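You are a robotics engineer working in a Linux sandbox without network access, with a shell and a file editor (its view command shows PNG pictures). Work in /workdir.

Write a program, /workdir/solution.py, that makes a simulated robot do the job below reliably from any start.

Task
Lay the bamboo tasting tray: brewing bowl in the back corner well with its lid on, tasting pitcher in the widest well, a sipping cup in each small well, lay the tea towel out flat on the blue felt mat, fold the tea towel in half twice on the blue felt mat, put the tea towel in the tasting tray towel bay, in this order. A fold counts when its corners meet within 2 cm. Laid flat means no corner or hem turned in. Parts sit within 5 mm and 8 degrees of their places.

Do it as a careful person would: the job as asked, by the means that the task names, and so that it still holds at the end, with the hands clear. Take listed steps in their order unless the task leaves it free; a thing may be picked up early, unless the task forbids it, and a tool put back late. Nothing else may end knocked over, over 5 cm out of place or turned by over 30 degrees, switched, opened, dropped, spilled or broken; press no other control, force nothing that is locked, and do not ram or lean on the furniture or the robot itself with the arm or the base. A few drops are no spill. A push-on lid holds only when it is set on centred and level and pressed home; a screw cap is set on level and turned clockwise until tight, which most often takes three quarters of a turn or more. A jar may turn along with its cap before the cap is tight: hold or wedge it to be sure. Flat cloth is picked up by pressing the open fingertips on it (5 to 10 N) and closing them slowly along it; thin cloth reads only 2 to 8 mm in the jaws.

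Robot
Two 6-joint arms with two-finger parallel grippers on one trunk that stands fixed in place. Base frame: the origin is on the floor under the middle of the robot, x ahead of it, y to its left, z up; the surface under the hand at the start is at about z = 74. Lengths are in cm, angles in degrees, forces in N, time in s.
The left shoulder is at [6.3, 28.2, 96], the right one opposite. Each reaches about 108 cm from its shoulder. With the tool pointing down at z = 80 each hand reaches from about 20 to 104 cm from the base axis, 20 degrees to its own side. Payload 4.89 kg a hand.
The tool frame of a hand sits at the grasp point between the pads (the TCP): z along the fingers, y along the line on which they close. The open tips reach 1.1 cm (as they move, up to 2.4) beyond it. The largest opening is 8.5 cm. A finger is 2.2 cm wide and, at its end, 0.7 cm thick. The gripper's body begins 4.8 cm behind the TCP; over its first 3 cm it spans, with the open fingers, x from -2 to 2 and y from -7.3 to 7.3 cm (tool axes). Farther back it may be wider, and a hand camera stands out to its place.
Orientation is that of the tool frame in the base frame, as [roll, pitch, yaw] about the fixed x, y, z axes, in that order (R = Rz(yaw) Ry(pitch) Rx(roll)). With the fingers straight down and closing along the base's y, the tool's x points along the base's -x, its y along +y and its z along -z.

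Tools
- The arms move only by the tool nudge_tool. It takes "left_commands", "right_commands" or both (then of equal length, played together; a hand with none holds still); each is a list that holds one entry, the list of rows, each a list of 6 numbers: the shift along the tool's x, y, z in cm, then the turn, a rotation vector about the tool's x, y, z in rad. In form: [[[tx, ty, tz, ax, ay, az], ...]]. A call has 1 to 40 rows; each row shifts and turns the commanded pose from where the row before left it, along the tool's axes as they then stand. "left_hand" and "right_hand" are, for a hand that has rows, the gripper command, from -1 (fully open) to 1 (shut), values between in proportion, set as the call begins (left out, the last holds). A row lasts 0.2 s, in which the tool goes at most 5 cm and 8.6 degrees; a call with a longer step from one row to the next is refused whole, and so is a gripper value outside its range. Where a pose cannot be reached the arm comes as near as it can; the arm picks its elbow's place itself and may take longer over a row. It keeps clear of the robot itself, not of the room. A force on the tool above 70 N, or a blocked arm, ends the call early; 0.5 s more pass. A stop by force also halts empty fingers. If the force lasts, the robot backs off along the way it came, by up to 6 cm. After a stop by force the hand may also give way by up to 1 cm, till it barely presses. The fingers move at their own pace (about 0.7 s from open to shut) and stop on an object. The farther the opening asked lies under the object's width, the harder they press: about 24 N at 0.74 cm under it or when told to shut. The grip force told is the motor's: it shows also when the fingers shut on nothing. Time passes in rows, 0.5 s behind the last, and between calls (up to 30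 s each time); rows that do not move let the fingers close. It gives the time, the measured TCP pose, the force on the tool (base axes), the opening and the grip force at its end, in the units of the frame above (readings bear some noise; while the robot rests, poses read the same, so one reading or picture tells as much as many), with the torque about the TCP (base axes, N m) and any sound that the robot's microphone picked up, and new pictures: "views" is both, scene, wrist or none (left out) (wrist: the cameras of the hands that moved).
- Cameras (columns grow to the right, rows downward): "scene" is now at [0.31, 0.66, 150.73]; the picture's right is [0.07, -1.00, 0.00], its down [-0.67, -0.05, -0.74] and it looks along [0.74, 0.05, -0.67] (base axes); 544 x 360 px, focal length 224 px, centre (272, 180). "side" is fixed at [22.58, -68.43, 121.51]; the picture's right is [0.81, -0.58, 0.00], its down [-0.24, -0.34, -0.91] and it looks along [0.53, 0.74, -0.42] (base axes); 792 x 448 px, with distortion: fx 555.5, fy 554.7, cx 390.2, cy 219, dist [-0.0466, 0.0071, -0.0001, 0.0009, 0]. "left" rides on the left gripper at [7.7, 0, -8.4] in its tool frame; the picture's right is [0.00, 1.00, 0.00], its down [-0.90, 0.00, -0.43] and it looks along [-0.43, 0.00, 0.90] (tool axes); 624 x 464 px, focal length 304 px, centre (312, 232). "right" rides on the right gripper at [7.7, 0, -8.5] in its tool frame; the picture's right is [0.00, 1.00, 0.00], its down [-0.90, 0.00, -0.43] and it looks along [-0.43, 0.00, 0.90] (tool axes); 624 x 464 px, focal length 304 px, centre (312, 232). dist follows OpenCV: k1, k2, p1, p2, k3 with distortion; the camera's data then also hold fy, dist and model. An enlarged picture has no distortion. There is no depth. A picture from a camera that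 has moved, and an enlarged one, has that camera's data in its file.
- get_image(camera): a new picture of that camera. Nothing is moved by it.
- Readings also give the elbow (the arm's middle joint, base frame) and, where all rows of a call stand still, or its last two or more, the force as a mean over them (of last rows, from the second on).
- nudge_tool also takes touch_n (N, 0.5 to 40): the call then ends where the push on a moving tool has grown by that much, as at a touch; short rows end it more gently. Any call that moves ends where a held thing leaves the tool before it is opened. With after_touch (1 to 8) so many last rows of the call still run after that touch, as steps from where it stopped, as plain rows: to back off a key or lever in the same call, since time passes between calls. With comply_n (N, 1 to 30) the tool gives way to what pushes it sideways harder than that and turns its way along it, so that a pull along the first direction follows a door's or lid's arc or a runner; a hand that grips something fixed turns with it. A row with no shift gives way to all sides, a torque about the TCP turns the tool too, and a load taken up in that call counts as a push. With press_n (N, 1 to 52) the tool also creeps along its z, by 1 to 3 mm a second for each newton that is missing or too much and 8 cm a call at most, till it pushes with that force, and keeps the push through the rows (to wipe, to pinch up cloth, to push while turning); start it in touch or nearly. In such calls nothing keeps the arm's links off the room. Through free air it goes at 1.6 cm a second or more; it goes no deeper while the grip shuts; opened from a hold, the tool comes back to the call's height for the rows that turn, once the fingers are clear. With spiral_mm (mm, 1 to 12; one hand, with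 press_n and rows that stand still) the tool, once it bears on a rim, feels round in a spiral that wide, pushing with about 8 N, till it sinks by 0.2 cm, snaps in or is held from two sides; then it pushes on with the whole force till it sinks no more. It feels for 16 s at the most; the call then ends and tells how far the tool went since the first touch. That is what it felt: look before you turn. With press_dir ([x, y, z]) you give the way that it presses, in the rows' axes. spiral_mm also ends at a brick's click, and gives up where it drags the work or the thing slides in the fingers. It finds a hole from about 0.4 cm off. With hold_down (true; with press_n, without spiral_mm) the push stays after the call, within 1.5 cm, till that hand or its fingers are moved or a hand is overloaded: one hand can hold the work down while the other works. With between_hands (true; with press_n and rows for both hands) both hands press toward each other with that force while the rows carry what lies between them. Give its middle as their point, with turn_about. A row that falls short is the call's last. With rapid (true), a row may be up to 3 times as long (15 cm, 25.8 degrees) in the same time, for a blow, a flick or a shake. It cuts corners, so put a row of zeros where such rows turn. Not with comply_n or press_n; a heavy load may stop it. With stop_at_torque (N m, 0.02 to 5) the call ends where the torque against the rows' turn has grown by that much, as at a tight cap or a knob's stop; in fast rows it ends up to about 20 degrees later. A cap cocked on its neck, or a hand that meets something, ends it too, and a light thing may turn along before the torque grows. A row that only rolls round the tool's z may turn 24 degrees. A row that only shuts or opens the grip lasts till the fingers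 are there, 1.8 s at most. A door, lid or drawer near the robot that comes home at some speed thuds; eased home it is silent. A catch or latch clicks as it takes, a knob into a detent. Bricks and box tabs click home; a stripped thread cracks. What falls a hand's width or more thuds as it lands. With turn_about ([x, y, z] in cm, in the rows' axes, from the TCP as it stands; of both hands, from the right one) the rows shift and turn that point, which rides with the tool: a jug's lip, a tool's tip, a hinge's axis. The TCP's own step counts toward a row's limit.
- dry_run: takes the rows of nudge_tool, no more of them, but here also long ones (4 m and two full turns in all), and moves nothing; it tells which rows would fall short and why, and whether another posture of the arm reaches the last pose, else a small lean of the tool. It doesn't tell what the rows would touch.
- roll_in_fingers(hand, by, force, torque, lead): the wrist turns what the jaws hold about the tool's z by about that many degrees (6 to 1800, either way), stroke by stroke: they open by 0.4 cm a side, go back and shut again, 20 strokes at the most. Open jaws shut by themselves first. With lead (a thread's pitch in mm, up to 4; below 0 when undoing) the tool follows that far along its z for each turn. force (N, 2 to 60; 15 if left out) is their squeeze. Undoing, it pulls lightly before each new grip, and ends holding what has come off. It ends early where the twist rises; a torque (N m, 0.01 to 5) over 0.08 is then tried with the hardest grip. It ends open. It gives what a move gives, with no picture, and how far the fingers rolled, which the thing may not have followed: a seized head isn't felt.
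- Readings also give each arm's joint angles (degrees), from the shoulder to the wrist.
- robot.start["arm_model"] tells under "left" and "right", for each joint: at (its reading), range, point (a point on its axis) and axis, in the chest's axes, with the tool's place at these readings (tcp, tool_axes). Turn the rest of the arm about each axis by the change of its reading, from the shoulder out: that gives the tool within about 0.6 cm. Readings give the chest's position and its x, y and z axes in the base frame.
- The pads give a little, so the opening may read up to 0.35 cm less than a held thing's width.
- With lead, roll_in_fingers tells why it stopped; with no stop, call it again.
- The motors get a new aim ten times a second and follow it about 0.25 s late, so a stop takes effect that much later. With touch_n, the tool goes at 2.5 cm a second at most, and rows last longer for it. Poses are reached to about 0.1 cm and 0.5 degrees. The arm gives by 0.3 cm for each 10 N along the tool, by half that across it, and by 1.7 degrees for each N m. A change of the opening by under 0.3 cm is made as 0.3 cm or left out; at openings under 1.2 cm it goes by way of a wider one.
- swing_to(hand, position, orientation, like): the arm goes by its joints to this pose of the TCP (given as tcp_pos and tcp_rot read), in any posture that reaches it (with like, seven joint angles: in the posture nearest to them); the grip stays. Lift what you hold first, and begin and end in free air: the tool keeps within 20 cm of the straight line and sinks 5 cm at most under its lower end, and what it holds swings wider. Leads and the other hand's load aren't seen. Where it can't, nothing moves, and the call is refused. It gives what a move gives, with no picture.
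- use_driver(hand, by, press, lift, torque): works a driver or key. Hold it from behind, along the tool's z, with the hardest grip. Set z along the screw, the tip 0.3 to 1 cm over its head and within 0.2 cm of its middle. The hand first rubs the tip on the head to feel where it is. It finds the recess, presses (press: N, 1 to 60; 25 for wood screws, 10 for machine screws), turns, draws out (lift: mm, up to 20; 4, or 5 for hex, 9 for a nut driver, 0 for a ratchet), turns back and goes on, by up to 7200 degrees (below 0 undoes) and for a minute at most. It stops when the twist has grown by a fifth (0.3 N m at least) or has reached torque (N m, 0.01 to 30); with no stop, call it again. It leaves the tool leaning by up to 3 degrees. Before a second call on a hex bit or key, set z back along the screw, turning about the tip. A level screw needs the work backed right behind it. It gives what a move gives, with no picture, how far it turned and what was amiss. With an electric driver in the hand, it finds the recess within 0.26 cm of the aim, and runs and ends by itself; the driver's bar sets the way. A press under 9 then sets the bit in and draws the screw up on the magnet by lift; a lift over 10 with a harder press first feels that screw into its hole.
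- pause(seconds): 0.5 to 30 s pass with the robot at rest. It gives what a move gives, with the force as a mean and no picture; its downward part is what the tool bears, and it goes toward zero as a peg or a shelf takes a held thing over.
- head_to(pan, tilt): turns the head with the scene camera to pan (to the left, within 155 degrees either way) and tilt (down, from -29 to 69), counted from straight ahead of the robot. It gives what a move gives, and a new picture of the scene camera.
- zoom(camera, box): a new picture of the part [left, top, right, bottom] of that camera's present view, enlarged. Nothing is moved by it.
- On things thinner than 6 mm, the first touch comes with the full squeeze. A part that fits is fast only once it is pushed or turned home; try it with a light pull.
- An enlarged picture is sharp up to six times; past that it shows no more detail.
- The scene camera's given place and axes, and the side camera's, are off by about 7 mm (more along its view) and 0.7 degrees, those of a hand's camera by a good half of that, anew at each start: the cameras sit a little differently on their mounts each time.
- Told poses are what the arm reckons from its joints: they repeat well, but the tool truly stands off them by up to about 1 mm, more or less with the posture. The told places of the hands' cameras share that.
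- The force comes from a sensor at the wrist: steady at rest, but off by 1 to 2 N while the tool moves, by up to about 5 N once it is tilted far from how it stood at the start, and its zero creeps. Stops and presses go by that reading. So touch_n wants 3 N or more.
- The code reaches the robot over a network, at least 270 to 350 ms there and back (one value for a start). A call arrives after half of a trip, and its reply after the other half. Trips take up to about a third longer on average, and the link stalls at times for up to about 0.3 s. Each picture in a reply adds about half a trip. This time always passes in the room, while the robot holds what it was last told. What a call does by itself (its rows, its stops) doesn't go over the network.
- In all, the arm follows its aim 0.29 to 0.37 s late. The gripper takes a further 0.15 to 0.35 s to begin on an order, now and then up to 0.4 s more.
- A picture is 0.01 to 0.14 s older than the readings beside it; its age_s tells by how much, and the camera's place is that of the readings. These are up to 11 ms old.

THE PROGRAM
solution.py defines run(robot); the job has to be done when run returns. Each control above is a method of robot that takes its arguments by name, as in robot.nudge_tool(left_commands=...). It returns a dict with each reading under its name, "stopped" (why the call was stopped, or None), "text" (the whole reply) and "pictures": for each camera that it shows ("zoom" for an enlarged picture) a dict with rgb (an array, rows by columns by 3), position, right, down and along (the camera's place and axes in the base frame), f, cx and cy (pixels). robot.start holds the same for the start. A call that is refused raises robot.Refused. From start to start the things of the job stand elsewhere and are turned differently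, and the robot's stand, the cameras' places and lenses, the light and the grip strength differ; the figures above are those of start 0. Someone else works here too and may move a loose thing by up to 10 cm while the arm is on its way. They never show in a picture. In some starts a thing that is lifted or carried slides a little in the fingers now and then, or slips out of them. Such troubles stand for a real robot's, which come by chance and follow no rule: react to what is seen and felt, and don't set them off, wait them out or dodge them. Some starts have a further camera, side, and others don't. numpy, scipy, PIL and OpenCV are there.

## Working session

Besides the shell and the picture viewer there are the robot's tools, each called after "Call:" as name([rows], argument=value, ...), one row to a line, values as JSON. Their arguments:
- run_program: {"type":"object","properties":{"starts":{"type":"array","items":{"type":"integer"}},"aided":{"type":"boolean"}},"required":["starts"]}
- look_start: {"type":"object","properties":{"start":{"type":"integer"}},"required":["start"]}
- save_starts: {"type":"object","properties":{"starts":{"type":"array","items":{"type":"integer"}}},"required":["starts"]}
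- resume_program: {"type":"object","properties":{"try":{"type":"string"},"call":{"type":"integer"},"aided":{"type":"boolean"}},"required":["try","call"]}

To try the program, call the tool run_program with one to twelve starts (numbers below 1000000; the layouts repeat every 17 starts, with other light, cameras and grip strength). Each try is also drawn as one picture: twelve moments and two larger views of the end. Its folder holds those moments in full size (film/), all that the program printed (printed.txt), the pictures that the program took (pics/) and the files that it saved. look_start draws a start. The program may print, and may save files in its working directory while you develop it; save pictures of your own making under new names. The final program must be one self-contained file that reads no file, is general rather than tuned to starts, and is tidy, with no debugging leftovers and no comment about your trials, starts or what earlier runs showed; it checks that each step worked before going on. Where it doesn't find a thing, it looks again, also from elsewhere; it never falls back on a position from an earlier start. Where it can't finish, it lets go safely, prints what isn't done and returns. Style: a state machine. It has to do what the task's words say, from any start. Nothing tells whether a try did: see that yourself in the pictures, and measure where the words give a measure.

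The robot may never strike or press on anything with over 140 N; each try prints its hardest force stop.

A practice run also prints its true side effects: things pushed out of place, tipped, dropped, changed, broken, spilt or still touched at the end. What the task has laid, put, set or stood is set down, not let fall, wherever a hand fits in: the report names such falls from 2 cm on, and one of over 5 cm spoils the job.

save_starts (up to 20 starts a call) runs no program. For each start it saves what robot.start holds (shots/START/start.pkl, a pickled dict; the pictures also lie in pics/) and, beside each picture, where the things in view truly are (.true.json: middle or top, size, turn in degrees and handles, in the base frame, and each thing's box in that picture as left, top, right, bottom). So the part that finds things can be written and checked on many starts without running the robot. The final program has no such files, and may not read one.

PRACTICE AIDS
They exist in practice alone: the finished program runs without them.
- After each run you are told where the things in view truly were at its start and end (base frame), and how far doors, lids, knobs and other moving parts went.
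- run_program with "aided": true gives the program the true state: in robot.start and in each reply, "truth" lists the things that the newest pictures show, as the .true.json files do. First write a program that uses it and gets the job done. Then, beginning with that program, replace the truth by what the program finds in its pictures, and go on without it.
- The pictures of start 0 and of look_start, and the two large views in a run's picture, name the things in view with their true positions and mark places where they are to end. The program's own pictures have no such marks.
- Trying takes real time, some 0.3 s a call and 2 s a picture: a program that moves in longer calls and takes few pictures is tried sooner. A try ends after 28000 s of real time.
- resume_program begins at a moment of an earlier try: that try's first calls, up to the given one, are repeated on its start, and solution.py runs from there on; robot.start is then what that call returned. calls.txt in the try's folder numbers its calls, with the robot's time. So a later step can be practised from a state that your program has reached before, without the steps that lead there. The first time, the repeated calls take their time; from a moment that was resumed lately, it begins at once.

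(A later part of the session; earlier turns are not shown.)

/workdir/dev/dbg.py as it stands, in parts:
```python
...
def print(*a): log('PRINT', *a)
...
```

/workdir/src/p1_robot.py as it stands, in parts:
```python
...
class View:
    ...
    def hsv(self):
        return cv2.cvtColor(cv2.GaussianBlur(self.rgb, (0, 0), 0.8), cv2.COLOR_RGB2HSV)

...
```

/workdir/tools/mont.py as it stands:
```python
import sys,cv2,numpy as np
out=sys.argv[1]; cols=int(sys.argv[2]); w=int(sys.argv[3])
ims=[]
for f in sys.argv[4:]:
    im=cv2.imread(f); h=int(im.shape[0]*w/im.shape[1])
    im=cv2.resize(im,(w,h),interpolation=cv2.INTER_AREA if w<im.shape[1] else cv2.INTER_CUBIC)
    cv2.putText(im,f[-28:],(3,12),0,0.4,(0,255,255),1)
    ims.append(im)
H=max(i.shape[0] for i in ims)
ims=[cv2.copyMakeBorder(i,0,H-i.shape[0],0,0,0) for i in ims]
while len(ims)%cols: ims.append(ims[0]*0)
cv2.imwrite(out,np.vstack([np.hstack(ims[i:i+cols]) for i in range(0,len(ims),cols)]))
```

Call:
run_program(starts=[110,111,112,113,114,115,116,117,118,119,120,121])

```text
start 110: the program ran to its end; ended at 653 s after 311 calls; force stops 0; side effects: none; picture: runs/043_start110/film.png
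truly, at the start (base frame, cm): bamboo tasting tray middle [74.0, 32.0, 75.1], turned -90.0 degrees; brewing bowl middle [96.0, 47.1, 76.4], turned -3.0 degrees; tasting pitcher middle [91.9, 27.1, 76.4], turned -2.0 degrees; sipping cup middle [91.3, 14.8, 75.4], turned -3.0 degrees; sipping cup middle [100.4, 12.9, 75.4], turned 26.0 degrees; brewing bowl lid middle [92.5, 35.7, 75.3], turned 27.0 degrees; tea towel middle [77.4, -31.9, 75.4], its own corners [[80.0, -33.5, 74.1], [85.5, -37.3, 74.1], [72.6, -39.1, 74.1], [66.9, -22.2, 74.7]], 37% lying open; blue felt mat top [81.0, -5.5, 74.4], turned -90.0 degrees; tasting tray towel bay top [74.0, 25.2, 74.6], turned -90.0 degrees
truly, at the end (base frame, cm): bamboo tasting tray middle [74.0, 32.0, 75.1], turned -90.0 degrees; brewing bowl middle [79.1, 45.6, 77.7], turned -3.0 degrees; tasting pitcher middle [79.2, 38.7, 77.7], turned 0.0 degrees; sipping cup middle [69.2, 45.6, 76.7], turned -2.0 degrees; sipping cup middle [69.1, 38.8, 76.7], turned 100.0 degrees; brewing bowl lid middle [79.1, 45.7, 80.8], turned 13.0 degrees; tea towel middle [73.7, 25.2, 75.0], its own corners [[66.3, 18.9, 74.9], [67.1, 18.9, 74.9], [66.9, 18.8, 74.7], [66.6, 18.9, 75.4]], 25% lying open; blue felt mat top [81.0, -5.5, 74.4], turned -90.0 degrees; tasting tray towel bay top [74.0, 25.2, 74.6], turned -90.0 degrees; bamboo size sign middle [74.0, -56.0, 80.9], turned -85.0 degrees; folded green t-shirt middle [74.3, -55.7, 77.1], turned -89.0 degrees; folded green t-shirt middle [75.4, -56.4, 75.0], turned -91.0 degrees; lacquer tray middle [94.5, -55.0, 74.6], turned -90.0 degrees
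Done.

start 111: the program ran to its end; ended at 685 s after 327 calls; force stops 0; side effects: none; picture: runs/043_start111/film.png
truly, at the start (base frame, cm): bamboo tasting tray middle [74.6, 33.8, 75.1], turned -89.0 degrees; brewing bowl middle [97.5, 47.7, 76.4], turned -1.0 degrees; tasting pitcher middle [94.3, 27.3, 76.4], turned -4.0 degrees; sipping cup middle [91.3, 14.4, 75.4], turned -11.0 degrees; sipping cup middle [101.4, 19.7, 75.4], turned -2.0 degrees; brewing bowl lid middle [91.2, 39.7, 75.3], turned 1.0 degrees; tea towel middle [77.4, -31.9, 75.4], its own corners [[80.0, -33.5, 74.1], [85.5, -37.3, 74.1], [72.6, -39.1, 74.1], [66.9, -22.2, 74.7]], 37% lying open; blue felt mat top [81.0, -5.5, 74.4], turned -90.0 degrees; tasting tray towel bay top [74.7, 27.0, 74.6], turned -89.0 degrees; bamboo size sign middle [74.0, -56.0, 80.9], turned -85.0 degrees; folded green t-shirt middle [74.3, -55.7, 77.1], turned -89.0 degrees; folded green t-shirt middle [75.4, -56.4, 75.0], turned -91.0 degrees
truly, at the end (base frame, cm): bamboo tasting tray middle [74.6, 33.8, 75.1], turned -89.0 degrees; brewing bowl middle [79.5, 47.6, 77.7], turned 13.0 degrees; tasting pitcher middle [79.4, 40.8, 77.7], turned 0.0 degrees; sipping cup middle [69.2, 47.2, 76.7], turned -11.0 degrees; sipping cup middle [69.5, 40.4, 76.7], turned 43.0 degrees; brewing bowl lid middle [79.6, 47.7, 80.8], turned -29.0 degrees; tea towel middle [74.9, 27.1, 75.2], its own corners [[68.9, 19.3, 75.0], [69.9, 20.3, 75.3], [69.9, 20.2, 75.1], [69.3, 19.1, 76.0]], 26% lying open; blue felt mat top [81.0, -5.5, 74.4], turned -90.0 degrees; tasting tray towel bay top [74.7, 27.0, 74.6], turned -89.0 degrees; bamboo size sign middle [74.0, -56.0, 80.9],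 turned -85.0 degrees; folded green t-shirt middle [74.3, -55.7, 77.1], turned -89.0 degrees; folded green t-shirt middle [75.4, -56.4, 75.0], turned -91.0 degrees; lacquer tray middle [94.5, -55.0, 74.6], turned -90.0 degrees
stow_square: the fingers did not catch all layers
Done.

start 112: the program ran to its end; ended at 643 s after 305 calls; force stops 0; side effects: none; picture: runs/043_start112/film.png
truly, at the start (base frame, cm): bamboo tasting tray middle [72.3, 32.0, 75.1], turned -94.0 degrees; brewing bowl middle [94.5, 45.7, 76.4], turned 5.0 degrees; tasting pitcher middle [90.5, 24.4, 76.4], turned -9.0 degrees; sipping cup middle [89.6, 16.9, 75.4], turned -2.0 degrees; sipping cup middle [99.0, 15.8, 75.4], turned 11.0 degrees; brewing bowl lid middle [96.7, 35.4, 75.3], turned -15.0 degrees; tea towel middle [77.4, -31.9, 75.4], its own corners [[80.0, -33.5, 74.1], [85.5, -37.3, 74.1], [72.6, -39.1, 74.1], [66.9, -22.2, 74.7]], 37% lying open; blue felt mat top [81.0, -5.5, 74.4], turned -90.0 degrees; tasting tray towel bay top [71.8, 25.2, 74.6], turned -94.0 degrees
truly, at the end (base frame, cm): bamboo tasting tray middle [72.2, 32.0, 75.1], turned -94.0 degrees; brewing bowl middle [78.2, 45.1, 77.7], turned 5.0 degrees; tasting pitcher middle [77.7, 38.3, 77.7], turned -4.0 degrees; sipping cup middle [68.4, 45.9, 76.7], turned -33.0 degrees; sipping cup middle [67.8, 39.1, 76.7], turned 88.0 degrees; brewing bowl lid middle [78.2, 45.0, 80.8], turned 0.0 degrees; tea towel middle [71.9, 25.4, 75.0], its own corners [[64.5, 19.4, 74.9], [64.8, 19.2, 74.9], [64.7, 19.1, 74.7], [65.2, 19.2, 75.2]], 25% lying open; blue felt mat top [81.0, -5.5, 74.4], turned -90.0 degrees; tasting tray towel bay top [71.7, 25.2, 74.6], turned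 -94.0 degrees; bamboo size sign middle [74.0, -56.0, 80.9], turned -85.0 degrees; folded green t-shirt middle [74.3, -55.7, 77.1], turned -89.0 degrees; folded green t-shirt middle [75.4, -56.4, 75.0], turned -91.0 degrees; lacquer tray middle [94.5, -55.0, 74.6], turned -90.0 degrees
Done.

start 113: the program ran to its end; ended at 640 s after 304 calls; force stops 0; side effects: none; picture: runs/043_start113/film.png
truly, at the start (base frame, cm): bamboo tasting tray middle [73.4, 36.6, 75.1], turned -89.0 degrees; brewing bowl middle [98.4, 43.9, 76.4], turned 2.0 degrees; tasting pitcher middle [94.1, 27.2, 76.4], turned -5.0 degrees; sipping cup middle [90.1, 15.4, 75.4], turned -16.0 degrees; sipping cup middle [102.1, 9.8, 75.4], turned -13.0 degrees; brewing bowl lid middle [90.5, 35.5, 75.3], turned 1.0 degrees; tea towel middle [77.4, -31.9, 75.4], its own corners [[80.0, -33.5, 74.1], [85.5, -37.3, 74.1], [72.6, -39.1, 74.1], [66.9, -22.2, 74.7]], 37% lying open; blue felt mat top [81.0, -5.5, 74.4], turned -90.0 degrees; tasting tray towel bay top [73.6, 29.8, 74.6], turned -89.0 degrees; bamboo size sign middle [74.0, -56.0, 80.9], turned -85.0 degrees
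truly, at the end (base frame, cm): bamboo tasting tray middle [73.4, 36.6, 75.1], turned -89.0 degrees; brewing bowl middle [78.1, 50.4, 77.7], turned 17.0 degrees; tasting pitcher middle [78.2, 43.5, 77.7], turned 0.0 degrees; sipping cup middle [68.1, 50.2, 76.7], turned -16.0 degrees; sipping cup middle [68.2, 43.3, 76.7], turned 47.0 degrees; brewing bowl lid middle [78.1, 50.5, 80.8], turned -14.0 degrees; tea towel middle [73.5, 30.0, 75.1], its own corners [[66.9, 22.9, 75.0], [67.5, 23.0, 74.9], [67.4, 23.0, 74.7], [68.1, 22.9, 75.3]], 26% lying open; blue felt mat top [81.0, -5.5, 74.4], turned -90.0 degrees; tasting tray towel bay top [73.6, 29.8, 74.6], turned -89.0 degrees; bamboo size sign middle [74.0, -56.0, 80.9], turned -85.0 degrees; folded green t-shirt middle [74.3, -55.7, 77.1], turned -89.0 degrees; folded green t-shirt middle [75.4, -56.4, 75.0], turned -91.0 degrees; lacquer tray middle [94.5, -55.0, 74.6], turned -90.0 degrees
Done.

start 114: the program ran to its end; ended at 620 s after 297 calls; force stops 0; side effects: none; picture: runs/043_start114/film.png
truly, at the start (base frame, cm): bamboo tasting tray middle [74.0, 30.4, 75.1], turned -93.0 degrees; brewing bowl middle [97.6, 45.5, 76.4], turned 23.0 degrees; tasting pitcher middle [90.8, 27.0, 76.4], turned 7.0 degrees; sipping cup middle [90.7, 15.9, 75.4], turned 9.0 degrees; sipping cup middle [101.3, 6.0, 75.4], turned 34.0 degrees; brewing bowl lid middle [95.9, 34.7, 75.3], turned 1.0 degrees; tea towel middle [77.4, -31.9, 75.4], its own corners [[80.0, -33.5, 74.1], [85.5, -37.3, 74.1], [72.6, -39.1, 74.1], [66.9, -22.2, 74.7]], 37% lying open; blue felt mat top [81.0, -5.5, 74.4], turned -90.0 degrees; tasting tray towel bay top [73.6, 23.7, 74.6], turned -93.0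 degrees; bamboo size sign middle [74.0, -56.0, 80.9], turned -85.0 degrees; folded green t-shirt middle [74.3, -55.7, 77.1], turned -89.0 degrees; folded green t-shirt middle [75.4, -56.4, 75.0], turned -91.0 degrees
truly, at the end (base frame, cm): bamboo tasting tray middle [73.9, 30.4, 75.1], turned -93.0 degrees; brewing bowl middle [79.9, 43.7, 77.7], turned 38.0 degrees; tasting pitcher middle [79.3, 36.9, 77.8], turned -4.0 degrees; sipping cup middle [69.7, 44.2, 76.7], turned 11.0 degrees; sipping cup middle [69.2, 37.4, 76.7], turned 120.0 degrees; brewing bowl lid middle [79.8, 43.7, 80.8], turned 0.0 degrees; tea towel middle [74.3, 24.0, 75.1], its own corners [[67.1, 17.5, 75.6], [68.0, 17.5, 75.5], [68.0, 17.4, 75.0], [67.9, 17.6, 76.0]], 25% lying open; blue felt mat top [81.0, -5.5, 74.4], turned -90.0 degrees; tasting tray towel bay top [73.5, 23.6, 74.6], turned -93.0 degrees; bamboo size sign middle [74.0, -56.0, 80.9], turned -85.0 degrees; folded green t-shirt middle [74.3, -55.7, 77.1], turned -89.0 degrees; folded green t-shirt middle [75.4, -56.4, 75.0], turned -91.0 degrees; lacquer tray middle [94.5, -55.0, 74.6], turned -90.0 degrees
Done.

start 115: the program ran to its end; ended at 613 s after 297 calls; force stops 0; side effects: none; picture: runs/043_start115/film.png
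truly, at the start (base frame, cm): bamboo tasting tray middle [73.9, 32.3, 75.1], turned -85.0 degrees; brewing bowl middle [92.6, 45.8, 76.4], turned 20.0 degrees; tasting pitcher middle [90.8, 25.4, 76.4], turned 8.0 degrees; sipping cup middle [91.0, 14.0, 75.4], turned 32.0 degrees; sipping cup middle [99.7, 19.5, 75.4], turned -18.0 degrees; brewing bowl lid middle [94.6, 36.0, 75.3], turned -13.0 degrees; tea towel middle [77.4, -31.9, 75.4], its own corners [[80.0, -33.5, 74.1], [85.5, -37.3, 74.1], [72.6, -39.1, 74.1], [66.9, -22.2, 74.7]], 37% lying open; blue felt mat top [81.0, -5.5, 74.4], turned -90.0 degrees; tasting tray towel bay top [74.4, 25.5, 74.6], turned -85.0 degrees; bamboo size sign middle [74.0, -56.0, 80.9], turned -85.0 degrees
truly, at the end (base frame, cm): bamboo tasting tray middle [73.8, 32.3, 75.1], turned -85.0 degrees; brewing bowl middle [77.7, 46.2, 77.7], turned 20.0 degrees; tasting pitcher middle [78.3, 39.4, 77.7], turned 3.0 degrees; sipping cup middle [67.8, 45.4, 76.7], turned 31.0 degrees; sipping cup middle [68.3, 38.6, 76.7], turned 27.0 degrees; brewing bowl lid middle [77.6, 46.2, 80.8], turned -13.0 degrees; tea towel middle [74.5, 25.7, 75.1], its own corners [[68.2, 18.5, 75.3], [68.7, 18.7, 75.2], [68.6, 18.4, 74.8], [68.9, 18.4, 75.8]], 24% lying open; blue felt mat top [81.0, -5.5, 74.4], turned -90.0 degrees; tasting tray towel bay top [74.4, 25.5, 74.6], turned -85.0 degrees; bamboo size sign middle [74.0, -56.0, 80.9], turned -85.0 degrees; folded green t-shirt middle [74.3, -55.7, 77.1], turned -89.0 degrees; folded green t-shirt middle [75.4, -56.4, 75.0], turned -91.0 degrees; lacquer tray middle [94.5, -55.0, 74.6], turned -90.0 degrees
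Done.

start 116: the program ran to its end; ended at 653 s after 297 calls; force stops 0; side effects: none; picture: runs/043_start116/film.png
truly, at the start (base frame, cm): bamboo tasting tray middle [72.4, 36.4, 75.1], turned -92.0 degrees; brewing bowl middle [93.6, 48.6, 76.4], turned 34.0 degrees; tasting pitcher middle [94.4, 27.0, 76.4], turned 0.0 degrees; sipping cup middle [88.9, 19.9, 75.4], turned -2.0 degrees; sipping cup middle [101.8, 10.7, 75.4], turned 26.0 degrees; brewing bowl lid middle [96.1, 37.6, 75.3], turned 14.0 degrees; tea towel middle [77.4, -31.9, 75.4], its own corners [[80.0, -33.5, 74.1], [85.5, -37.3, 74.1], [72.6, -39.1, 74.1], [66.9, -22.2, 74.7]], 37% lying open; blue felt mat top [81.0, -5.5, 74.4], turned -90.0 degrees; tasting tray towel bay top [72.1, 29.6, 74.6], turned -92.0 degrees; bamboo size sign middle [74.0, -56.0, 80.9], turned -85.0 degrees; folded green t-shirt middle [74.3, -55.7, 77.1], turned -89.0 degrees; folded green t-shirt middle [75.4, -56.4, 75.0], turned -91.0 degrees; lacquer tray middle [94.5, -55.0, 74.6], turned -90.0 degrees
truly, at the end (base frame, cm): bamboo tasting tray middle [72.4, 36.4, 75.1], turned -92.0 degrees; brewing bowl middle [77.8, 49.9, 77.7], turned 34.0 degrees; tasting pitcher middle [77.6, 43.2, 77.7], turned -5.0 degrees; sipping cup middle [67.8, 50.1, 76.7], turned -22.0 degrees; sipping cup middle [67.7, 43.4, 76.7], turned 111.0 degrees; brewing bowl lid middle [77.7, 49.9, 80.8], turned 29.0 degrees; tea towel middle [72.1, 30.2, 75.0], its own corners [[65.9, 23.0, 75.0], [65.8, 23.0, 74.8], [65.7, 23.2, 74.7], [66.8, 22.8, 75.2]], 26% lying open; blue felt mat top [81.0, -5.5, 74.4], turned -90.0 degrees; tasting tray towel bay top [72.1, 29.6, 74.6], turned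 -92.0 degrees; bamboo size sign middle [74.0, -56.0, 80.9], turned -85.0 degrees; folded green t-shirt middle [74.3, -55.7, 77.1], turned -89.0 degrees; folded green t-shirt middle [75.4, -56.4, 75.0], turned -91.0 degrees; lacquer tray middle [94.5, -55.0, 74.6], turned -90.0 degrees
Done.

start 117: the program ran to its end; ended at 621 s after 302 calls; force stops 0; side effects: none; picture: runs/043_start117/film.png
truly, at the start (base frame, cm): bamboo tasting tray middle [74.5, 31.7, 75.1], turned -92.0 degrees; brewing bowl middle [91.9, 49.5, 76.4], turned 23.0 degrees; tasting pitcher middle [90.9, 27.7, 76.4], turned -5.0 degrees; sipping cup middle [90.9, 19.9, 75.4], turned -17.0 degrees; sipping cup middle [102.3, 14.4, 75.4], turned -4.0 degrees; brewing bowl lid middle [91.9, 38.4, 75.3], turned 27.0 degrees; tea towel middle [77.4, -31.9, 75.4], its own corners [[80.0, -33.5, 74.1], [85.5, -37.3, 74.1], [72.6, -39.1, 74.1], [66.9, -22.2, 74.7]], 37% lying open; blue felt mat top [81.0, -5.5, 74.4], turned -90.0 degrees; tasting tray towel bay top [74.3, 24.9, 74.6], turned -92.0 degrees; bamboo size sign middle [74.0, -56.0, 80.9], turned -85.0 degrees; folded green t-shirt middle [74.3, -55.7, 77.1], turned -89.0 degrees
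truly, at the end (base frame, cm): bamboo tasting tray middle [74.5, 31.7, 75.1], turned -92.0 degrees; brewing bowl middle [79.9, 45.2, 77.7], turned 23.0 degrees; tasting pitcher middle [79.7, 38.3, 77.7], turned -3.0 degrees; sipping cup middle [70.0, 45.3, 76.7], turned -46.0 degrees; sipping cup middle [69.7, 38.7, 76.7], turned 71.0 degrees; brewing bowl lid middle [79.9, 45.1, 80.8], turned 12.0 degrees; tea towel middle [74.5, 24.9, 75.1], its own corners [[67.2, 18.7, 75.0], [67.6, 18.7, 74.9], [67.5, 18.7, 74.7], [68.1, 18.5, 75.2]], 25% lying open; blue felt mat top [81.0, -5.5, 74.4], turned -90.0 degrees; tasting tray towel bay top [74.3, 24.9, 74.6], turned -92.0 degrees; bamboo size sign middle [74.0, -56.0, 80.9], turned -85.0 degrees; folded green t-shirt middle [74.3, -55.7, 77.1], turned -89.0 degrees; folded green t-shirt middle [75.4, -56.4, 75.0], turned -91.0 degrees; lacquer tray middle [94.5, -55.0, 74.6], turned -90.0 degrees
Done.

start 118: the program ran to its end; ended at 610 s after 295 calls; force stops 0; side effects: none; picture: runs/043_start118/film.png
truly, at the start (base frame, cm): bamboo tasting tray middle [72.1, 30.2, 75.1], turned -92.0 degrees; brewing bowl middle [94.3, 45.8, 76.4], turned -1.0 degrees; tasting pitcher middle [90.1, 26.1, 76.4], turned -25.0 degrees; sipping cup middle [90.1, 14.0, 75.4], turned -12.0 degrees; sipping cup middle [102.8, 13.1, 75.4], turned 21.0 degrees; brewing bowl lid middle [95.5, 36.0, 75.3], turned 27.0 degrees; tea towel middle [77.4, -31.9, 75.4], its own corners [[80.0, -33.5, 74.1], [85.5, -37.3, 74.1], [72.6, -39.1, 74.1], [66.9, -22.2, 74.7]], 37% lying open; blue felt mat top [81.0, -5.5, 74.4], turned -90.0 degrees; tasting tray towel bay top [72.0, 23.4, 74.6], turned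 -92.0 degrees; bamboo size sign middle [74.0, -56.0, 80.9], turned -85.0 degrees; folded green t-shirt middle [74.3, -55.7, 77.1], turned -89.0 degrees; folded green t-shirt middle [75.4, -56.4, 75.0], turned -91.0 degrees; lacquer tray middle [94.5, -55.0, 74.6], turned -90.0 degrees
truly, at the end (base frame, cm): bamboo tasting tray middle [72.1, 30.2, 75.1], turned -92.0 degrees; brewing bowl middle [77.4, 43.7, 77.7], turned 0.0 degrees; tasting pitcher middle [77.2, 36.8, 77.7], turned -1.0 degrees; sipping cup middle [67.5, 44.0, 76.7], turned -43.0 degrees; sipping cup middle [67.2, 37.3, 76.7], turned 96.0 degrees; brewing bowl lid middle [77.3, 43.8, 80.8], turned 27.0 degrees; tea towel middle [71.7, 24.1, 75.0], its own corners [[65.5, 16.8, 75.0], [65.4, 16.9, 74.9], [65.4, 16.8, 74.7], [66.2, 16.7, 75.2]], 26% lying open; blue felt mat top [81.0, -5.5, 74.4], turned -90.0 degrees; tasting tray towel bay top [71.9, 23.4, 74.6], turned -92.0 degrees; bamboo size sign middle [74.0, -56.0, 80.9], turned -85.0 degrees; folded green t-shirt middle [74.3, -55.7, 77.1], turned -89.0 degrees; folded green t-shirt middle [75.4, -56.4, 75.0], turned -91.0 degrees; lacquer tray middle [94.5, -55.0, 74.6], turned -90.0 degrees
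Done.

start 119: the program ran to its end; ended at 640 s after 317 calls; force stops 0; side effects: none; picture: runs/043_start119/film.png
truly, at the start (base frame, cm): bamboo tasting tray middle [73.7, 30.3, 75.1], turned -91.0 degrees; brewing bowl middle [91.9, 48.8, 76.4], turned -7.0 degrees; tasting pitcher middle [90.9, 25.2, 76.4], turned -3.0 degrees; sipping cup middle [91.5, 16.2, 75.4], turned 2.0 degrees; sipping cup middle [104.1, 18.1, 75.4], turned -13.0 degrees; brewing bowl lid middle [96.8, 34.3, 75.3], turned 4.0 degrees; tea towel middle [77.4, -31.9, 75.4], its own corners [[80.0, -33.5, 74.1], [85.5, -37.3, 74.1], [72.6, -39.1, 74.1], [66.9, -22.2, 74.7]], 37% lying open; blue felt mat top [81.0, -5.5, 74.4], turned -90.0 degrees; tasting tray towel bay top [73.6, 23.5, 74.6], turned -91.0 degrees; bamboo size sign middle [74.0, -56.0, 80.9], turned -85.0 degrees; folded green t-shirt middle [74.3, -55.7, 77.1], turned -89.0 degrees
truly, at the end (base frame, cm): bamboo tasting tray middle [73.7, 30.2, 75.1], turned -91.0 degrees; brewing bowl middle [79.0, 43.7, 77.7], turned -9.0 degrees; tasting pitcher middle [78.8, 36.9, 77.7], turned 0.0 degrees; sipping cup middle [68.9, 43.9, 76.7], turned 2.0 degrees; sipping cup middle [68.7, 37.1, 76.7], turned 71.0 degrees; brewing bowl lid middle [79.0, 43.7, 80.8], turned 18.0 degrees; tea towel middle [74.0, 23.5, 75.0], its own corners [[67.0, 16.7, 74.9], [66.8, 17.2, 74.9], [66.8, 17.1, 74.7], [68.2, 16.8, 75.4]], 26% lying open; blue felt mat top [81.0, -5.5, 74.4], turned -90.0 degrees; tasting tray towel bay top [73.5, 23.4, 74.6], turned -91.0 degrees; bamboo size sign middle [74.0, -56.0, 80.9], turned -85.0 degrees; folded green t-shirt middle [74.3, -55.7, 77.1], turned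 -89.0 degrees; folded green t-shirt middle [75.4, -56.4, 75.0], turned -91.0 degrees; lacquer tray middle [94.5, -55.0, 74.6], turned -90.0 degrees
Done.

start 120: the program ran to its end; ended at 643 s after 308 calls; force stops 0; side effects: none; picture: runs/043_start120/film.png
truly, at the start (base frame, cm): bamboo tasting tray middle [72.2, 36.6, 75.1], turned -86.0 degrees; brewing bowl middle [93.8, 48.5, 76.4], turned 17.0 degrees; tasting pitcher middle [94.2, 27.5, 76.4], turned -7.0 degrees; sipping cup middle [89.0, 16.7, 75.4], turned 9.0 degrees; sipping cup middle [104.8, 15.4, 75.4], turned -21.0 degrees; brewing bowl lid middle [96.0, 35.7, 75.3], turned 3.0 degrees; tea towel middle [77.4, -31.9, 75.4], its own corners [[80.0, -33.5, 74.1], [85.5, -37.3, 74.1], [72.6, -39.1, 74.1], [66.9, -22.2, 74.7]], 37% lying open; blue felt mat top [81.0, -5.5, 74.4], turned -90.0 degrees; tasting tray towel bay top [72.7, 29.8, 74.6], turned -86.0 degrees; bamboo size sign middle [74.0, -56.0, 80.9], turned -85.0 degrees; folded green t-shirt middle [74.3, -55.7, 77.1], turned -89.0 degrees
truly, at the end (base frame, cm): bamboo tasting tray middle [72.1, 36.5, 75.1], turned -86.0 degrees; brewing bowl middle [76.1, 50.5, 77.7], turned 2.0 degrees; tasting pitcher middle [76.5, 43.8, 77.7], turned 3.0 degrees; sipping cup middle [66.3, 49.9, 76.7], turned -6.0 degrees; sipping cup middle [66.5, 43.0, 76.7], turned 74.0 degrees; brewing bowl lid middle [76.0, 50.5, 80.8], turned 14.0 degrees; tea towel middle [72.8, 30.2, 75.1], its own corners [[66.8, 22.8, 75.2], [67.3, 22.9, 75.2], [67.1, 22.5, 74.9], [67.4, 22.9, 75.7]], 25% lying open; blue felt mat top [81.0, -5.5, 74.4], turned -90.0 degrees; tasting tray towel bay top [72.5, 29.8,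 74.6], turned -86.0 degrees; bamboo size sign middle [74.0, -56.0, 80.9], turned -85.0 degrees; folded green t-shirt middle [74.3, -55.7, 77.1], turned -89.0 degrees; folded green t-shirt middle [75.4, -56.4, 75.0], turned -91.0 degrees; lacquer tray middle [94.5, -55.0, 74.6], turned -90.0 degrees
Done.

start 121: the program ran to its end; ended at 690 s after 343 calls; force stops 0; side effects: none; picture: runs/043_start121/film.png
truly, at the start (base frame, cm): bamboo tasting tray middle [74.0, 32.7, 75.1], turned -86.0 degrees; brewing bowl middle [93.2, 45.3, 76.4], turned 11.0 degrees; tasting pitcher middle [94.6, 27.7, 76.4], turned -10.0 degrees; sipping cup middle [90.8, 19.5, 75.4], turned -14.0 degrees; sipping cup middle [101.0, 17.4, 75.4], turned 21.0 degrees; brewing bowl lid middle [96.8, 35.9, 75.3], turned 2.0 degrees; tea towel middle [77.4, -31.9, 75.4], its own corners [[80.0, -33.5, 74.1], [85.5, -37.3, 74.1], [72.6, -39.1, 74.1], [66.9, -22.2, 74.7]], 37% lying open; blue felt mat top [81.0, -5.5, 74.4], turned -90.0 degrees; tasting tray towel bay top [74.4, 25.9, 74.6], turned -86.0 degrees; bamboo size sign middle [74.0, -56.0, 80.9], turned -85.0 degrees; folded green t-shirt middle [74.3, -55.7, 77.1], turned -89.0 degrees; folded green t-shirt middle [75.4, -56.4, 75.0], turned -91.0 degrees
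truly, at the end (base frame, cm): bamboo tasting tray middle [74.0, 32.7, 75.1], turned -86.0 degrees; brewing bowl middle [78.0, 46.6, 77.7], turned 11.0 degrees; tasting pitcher middle [78.5, 39.9, 77.7], turned 2.0 degrees; sipping cup middle [68.1, 45.9, 76.7], turned -14.0 degrees; sipping cup middle [68.6, 39.3, 76.7], turned 66.0 degrees; brewing bowl lid middle [78.0, 46.5, 80.8], turned 33.0 degrees; tea towel middle [75.2, 27.7, 75.8], its own corners [[69.3, 19.6, 75.1], [68.2, 19.7, 74.9], [68.5, 19.3, 74.7], [77.9, 33.1, 76.4]], 25% lying open; blue felt mat top [81.0, -5.5, 74.4], turned -90.0 degrees; tasting tray towel bay top [74.4, 25.9, 74.6], turned -86.0 degrees; bamboo size sign middle [74.0, -56.0, 80.9], turned -85.0 degrees; folded green t-shirt middle [74.3, -55.7, 77.1], turned -89.0 degrees; folded green t-shirt middle [75.4, -56.4, 75.0], turned -91.0 degrees; lacquer tray middle [94.5, -55.0, 74.6], turned -90.0 degrees
Done.
```

```bash
cd /workdir && ls runs/043_start121 runs/043_start121/film && ls runs/043_start121/pics | tail -62 | tr '\n' ' ' && tail -110 runs/043_start121/calls.txt | cut -c1-150
```

```text
runs/043_start121:
calls.txt
film
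film.png
pics
printed.txt
solution.py

runs/043_start121/film:
00_0s.png
01_19s.png
02_44s.png
03_89s.png
04_124s.png
05_163s.png
06_203s.png
07_253s.png
08_318s.png
09_448s.png
10_561s.png
11_690s.png
283_right.json 283_right.png 295_left.json 295_left.png 296_right.json 296_right.png 298_left.json 298_left.png 299_right.json 299_right.png 308_left.json 308_left.png 309_right.json 309_right.png 312_left.json 312_left.png 313_right.json 313_right.png 321_left.json 321_left.png 322_right.json 322_right.png 329_left.json 329_left.png 331_left.json 331_left.png 333_left.json 333_left.png 335_left.json 335_left.png 338_left.json 338_left.png 339_right.json 339_right.png 346_left.json 346_left.png 347_right.json 347_right.png 349_left.json 349_left.png 350_right.json 350_right.png 358_left.json 358_left.png 359_right.json 359_right.png 361_left.json 361_left.png 362_right.json 362_right.png 376_left.json 376_left.png 377_right.json 377_right.png 380_left.json 380_left.png 382_left.json 382_left.png 384_left.json 384_left.png 386_left.json 386_left.png 234 449.9 s nudge_tool
235 452.4 s nudge_tool
236 454.3 s nudge_tool
237 457.0 s nudge_tool
238 458.5 s nudge_tool
239 460.2 s nudge_tool
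240 462.5 s nudge_tool
241 462.8 s get_image
242 463.2 s get_image
243 469.0 s nudge_tool
244 469.3 s get_image
245 469.8 s get_image
246 472.7 s nudge_tool
247 474.4 s nudge_tool
248 480.6 s nudge_tool
249 482.6 s nudge_tool
250 488.1 s nudge_tool
251 493.3 s nudge_tool
252 495.0 s nudge_tool
253 497.5 s nudge_tool
254 501.3 s nudge_tool
255 501.6 s get_image
256 502.0 s get_image
257 505.8 s nudge_tool
258 506.1 s get_image
259 506.6 s get_image
260 509.8 s nudge_tool
261 511.5 s nudge_tool
262 513.4 s nudge_tool
263 514.8 s nudge_tool
264 517.9 s nudge_tool
265 519.6 s nudge_tool
266 522.1 s nudge_tool
267 525.7 s nudge_tool
268 526.0 s get_image
269 526.4 s get_image
270 529.0 s nudge_tool
271 529.2 s get_image
272 529.7 s get_image
273 532.0 s nudge_tool
274 532.3 s dry_run
275 534.8 s nudge_tool
276 539.9 s nudge_tool
277 542.4 s nudge_tool
278 547.6 s nudge_tool
279 554.5 s nudge_tool
280 554.8 s get_image
281 555.2 s get_image
282 561.1 s nudge_tool
283 562.9 s nudge_tool
284 566.4 s nudge_tool
285 571.5 s nudge_tool
286 574.8 s nudge_tool
287 575.1 s get_image
288 577.2 s nudge_tool
289 577.5 s get_image
290 579.7 s nudge_tool
291 580.0 s get_image
292 582.2 s nudge_tool
293 582.5 s get_image
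294 591.3 s nudge_tool
295 591.6 s get_image
296 592.0 s get_image
297 594.4 s nudge_tool
298 595.9 s nudge_tool
299 597.4 s nudge_tool
300 603.4 s nudge_tool
301 605.7 s nudge_tool
302 608.1 s nudge_tool
303 608.4 s get_image
304 608.8 s get_image
305 611.0 s nudge_tool
306 611.3 s get_image
307 611.8 s get_image
308 614.5 s nudge_tool
309 615.8 s nudge_tool
310 617.6 s nudge_tool
311 620.4 s nudge_tool
312 622.7 s nudge_tool
313 625.2 s nudge_tool
314 625.5 s get_image
315 626.0 s get_image
316 628.3 s nudge_tool
317 628.6 s get_image
318 629.0 s get_image
319 631.4 s nudge_tool
320 631.8 s dry_run
321 634.3 s nudge_tool
322 639.3 s nudge_tool
323 641.9 s nudge_tool
324 649.4 s nudge_tool
325 654.6 s nudge_tool
326 656.4 s nudge_tool
327 658.1 s nudge_tool
328 659.4 s nudge_tool
329 662.9 s nudge_tool
330 665.7 s nudge_tool
331 666.0 s get_image
332 666.4 s get_image
333 670.1 s nudge_tool
334 672.4 s nudge_tool
335 672.7 s get_image
336 674.8 s nudge_tool
337 675.0 s get_image
338 677.3 s nudge_tool
339 677.6 s get_image
340 679.7 s nudge_tool
341 680.0 s get_image
342 686.0 s nudge_tool
343 690.1 s nudge_tool
```

View /workdir/runs/043_start121/film.png

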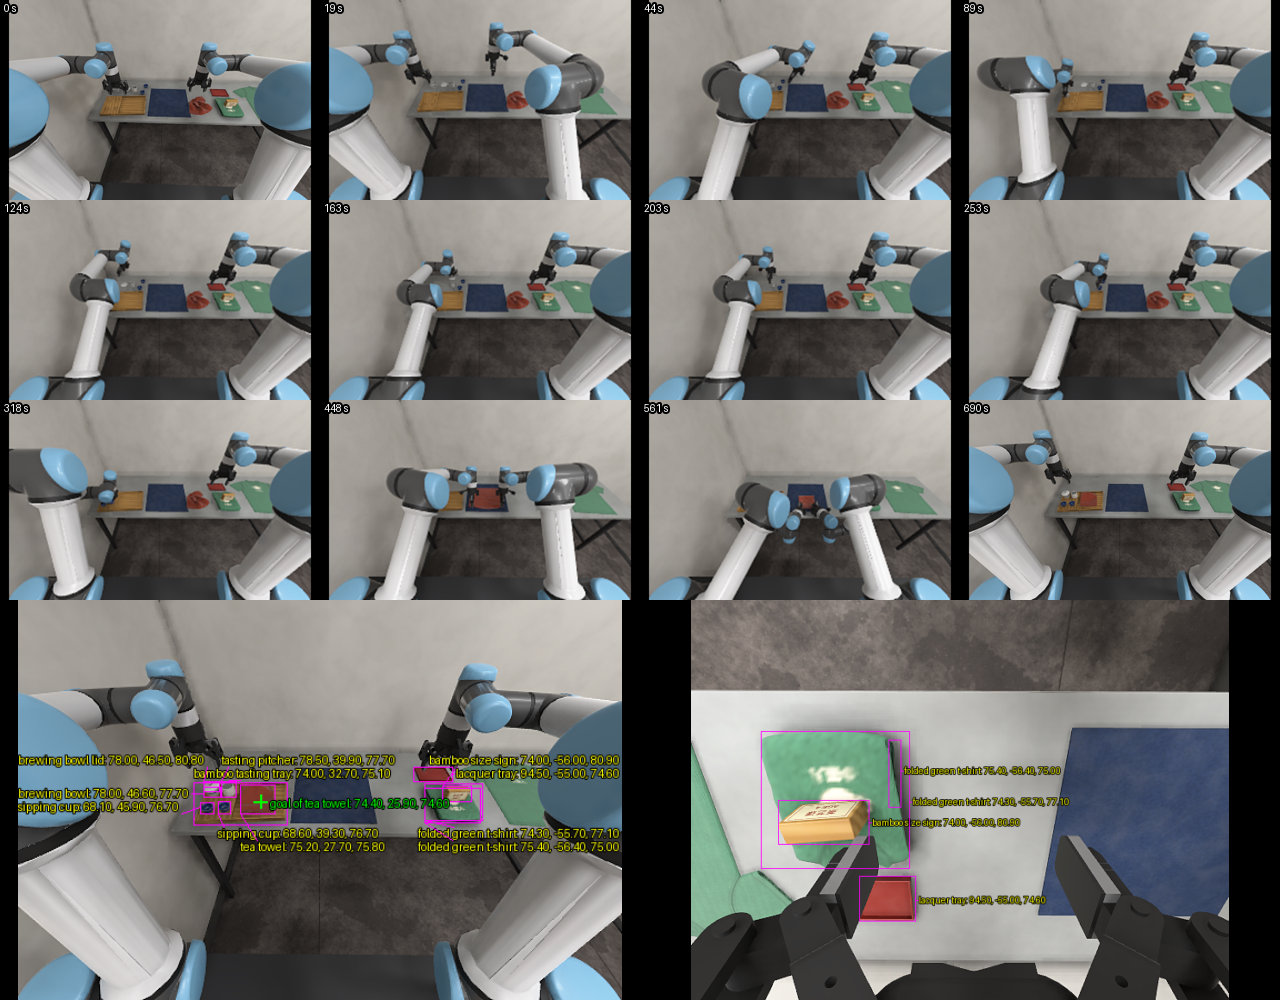

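```bash
cd /workdir/runs/043_start121/pics && python /workdir/tools/mont.py /workdir/out/m.png 4 400 308_left.png 309_right.png 321_left.png 322_right.png 338_left.png 339_right.png 346_left.png 347_right.png 349_left.png 350_right.png 358_left.png 359_right.png 361_left.png 362_right.png 376_left.png 377_right.png
```

```text
(no output)
```

View /workdir/out/m.png

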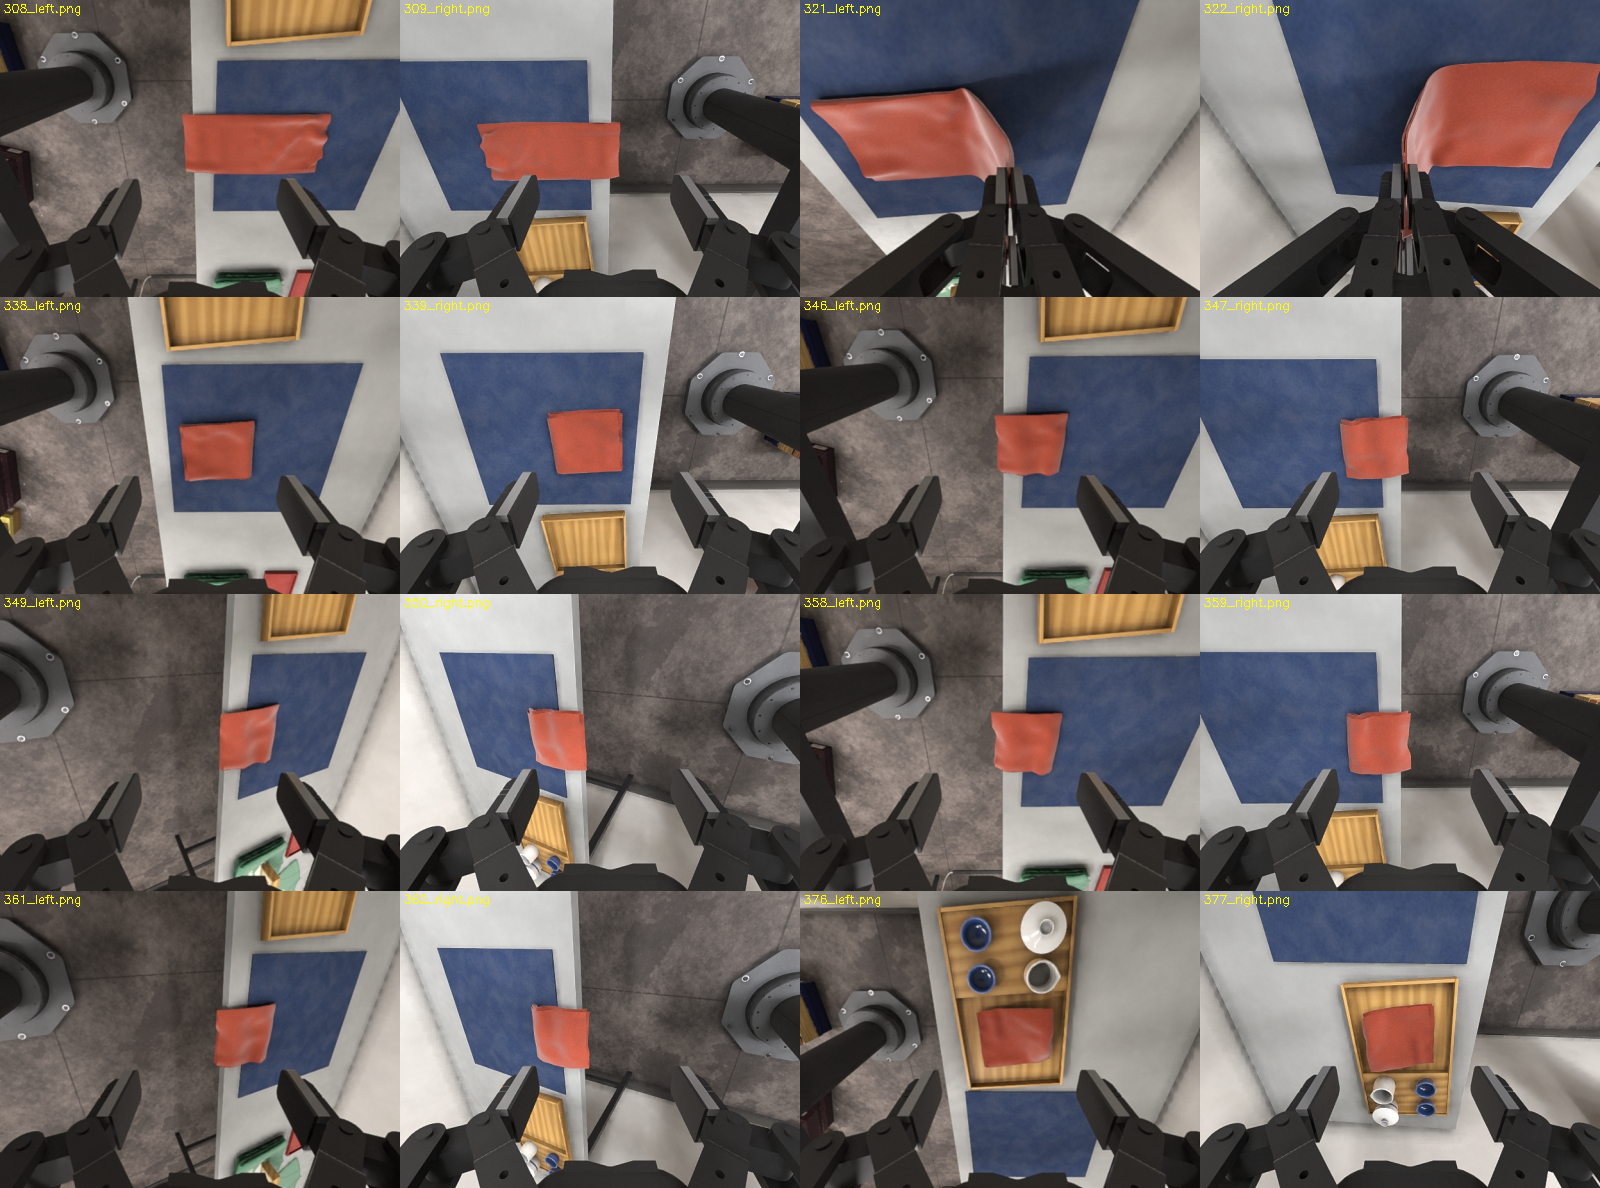

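```bash
cd /workdir/runs/043_start121/pics && python - <<'EOF'
import cv2, numpy as np
def crop(f):
    im=cv2.imread(f); hsv=cv2.cvtColor(im,cv2.COLOR_BGR2HSV)
    m=(((hsv[...,0]<10)|(hsv[...,0]>172))&(hsv[...,1]>100)&(hsv[...,2]>70)).astype(np.uint8)
    n,l,s,c=cv2.connectedComponentsWithStats(m); k=1+np.argmax(s[1:,4]); x,y=c[k].astype(int)
    im=cv2.copyMakeBorder(im,100,100,100,100,cv2.BORDER_CONSTANT)
    o=cv2.resize(im[y+20:y+180,x+20:x+180],(400,400),interpolation=cv2.INTER_CUBIC); cv2.putText(o,f,(3,14),0,.5,(0,255,255)); return o
fs="338_left 339_right 358_left 359_right 361_left 362_right 376_left 377_right 380_left 382_left 384_left 386_left".split()
ims=[crop(f+'.png') for f in fs]
cv2.imwrite('/workdir/out/m.png',np.vstack([np.hstack(ims[i:i+4]) for i in range(0,12,4)]))
EOF
```

```text
(no output)
```

View /workdir/out/m.png

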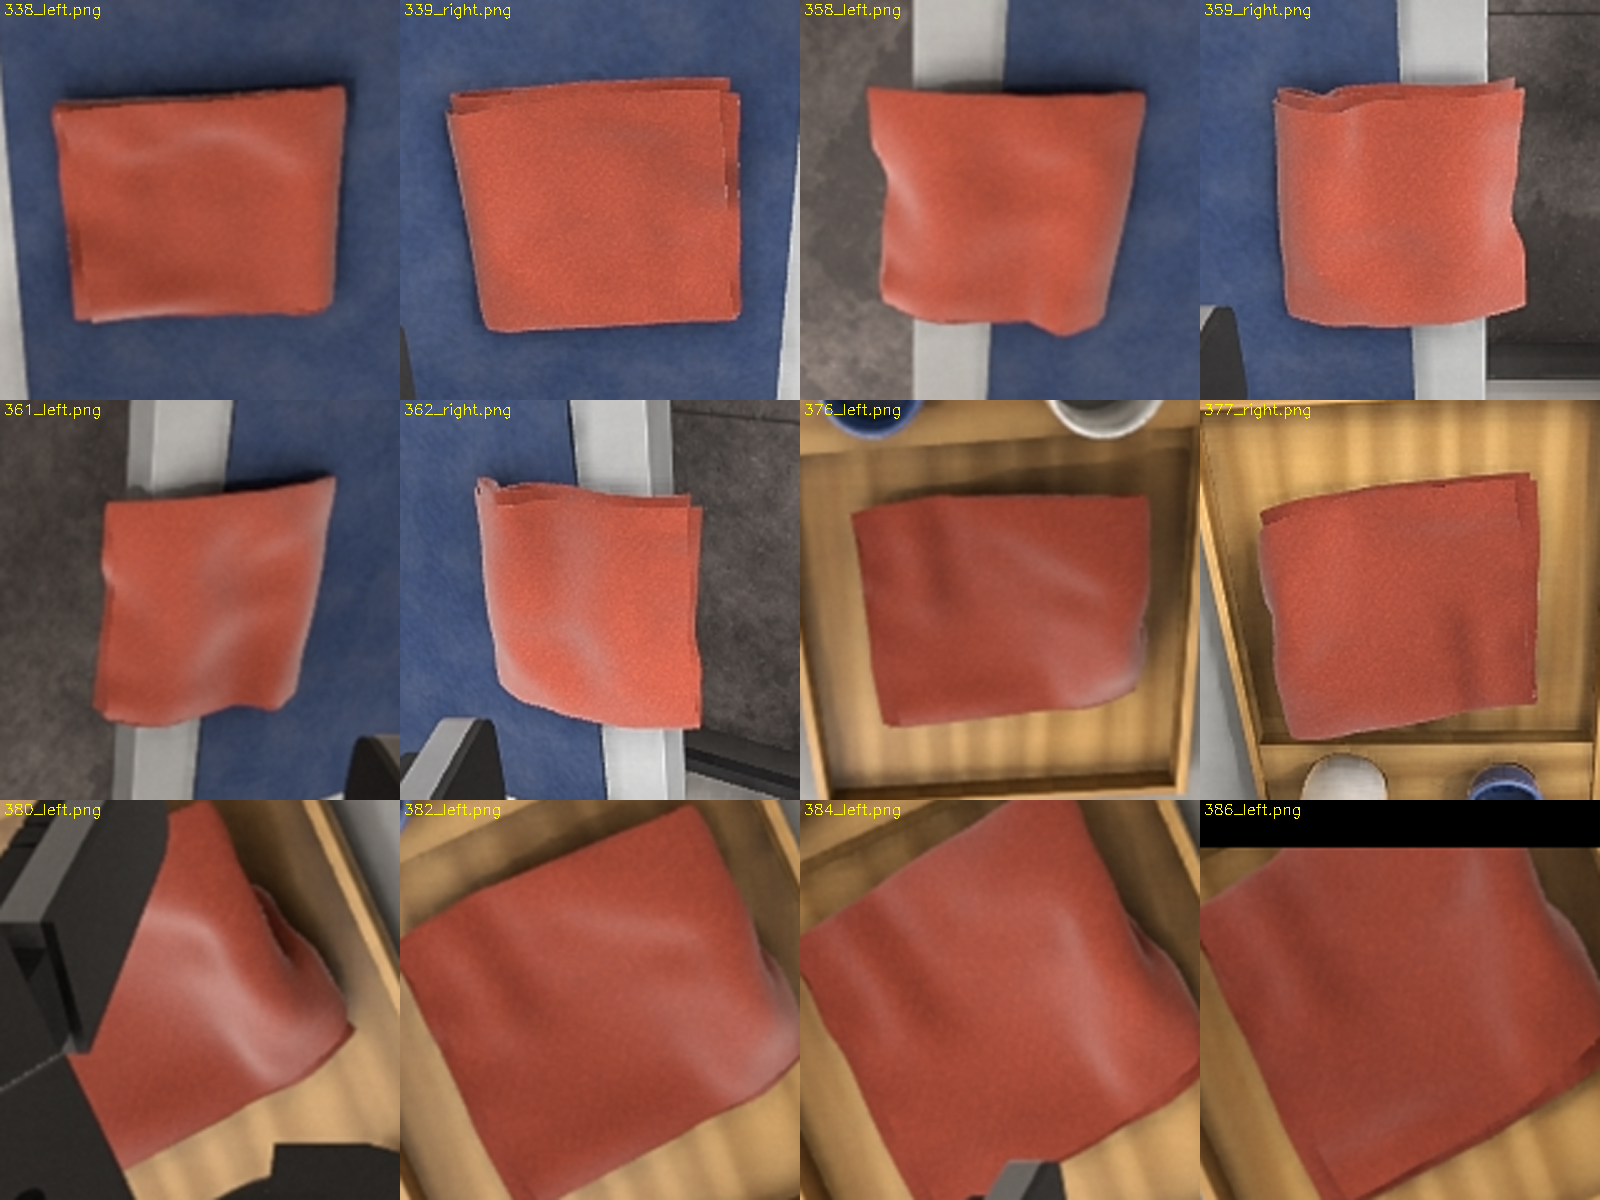

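```bash
cd /workdir && cat > solution.py <<'EOF'
def run(robot):
    s = robot.start
    print({k: s[k] for k in s if "grip_width" in k or "finger_force" in k or "tcp_pos" in k})
    for c in ("left", "right"):
        r = robot.get_image(camera=c)
    for t in r["truth"]:
        if t["name"] == "tea towel":
            print(t)
EOF
```

```text
(no output)
```

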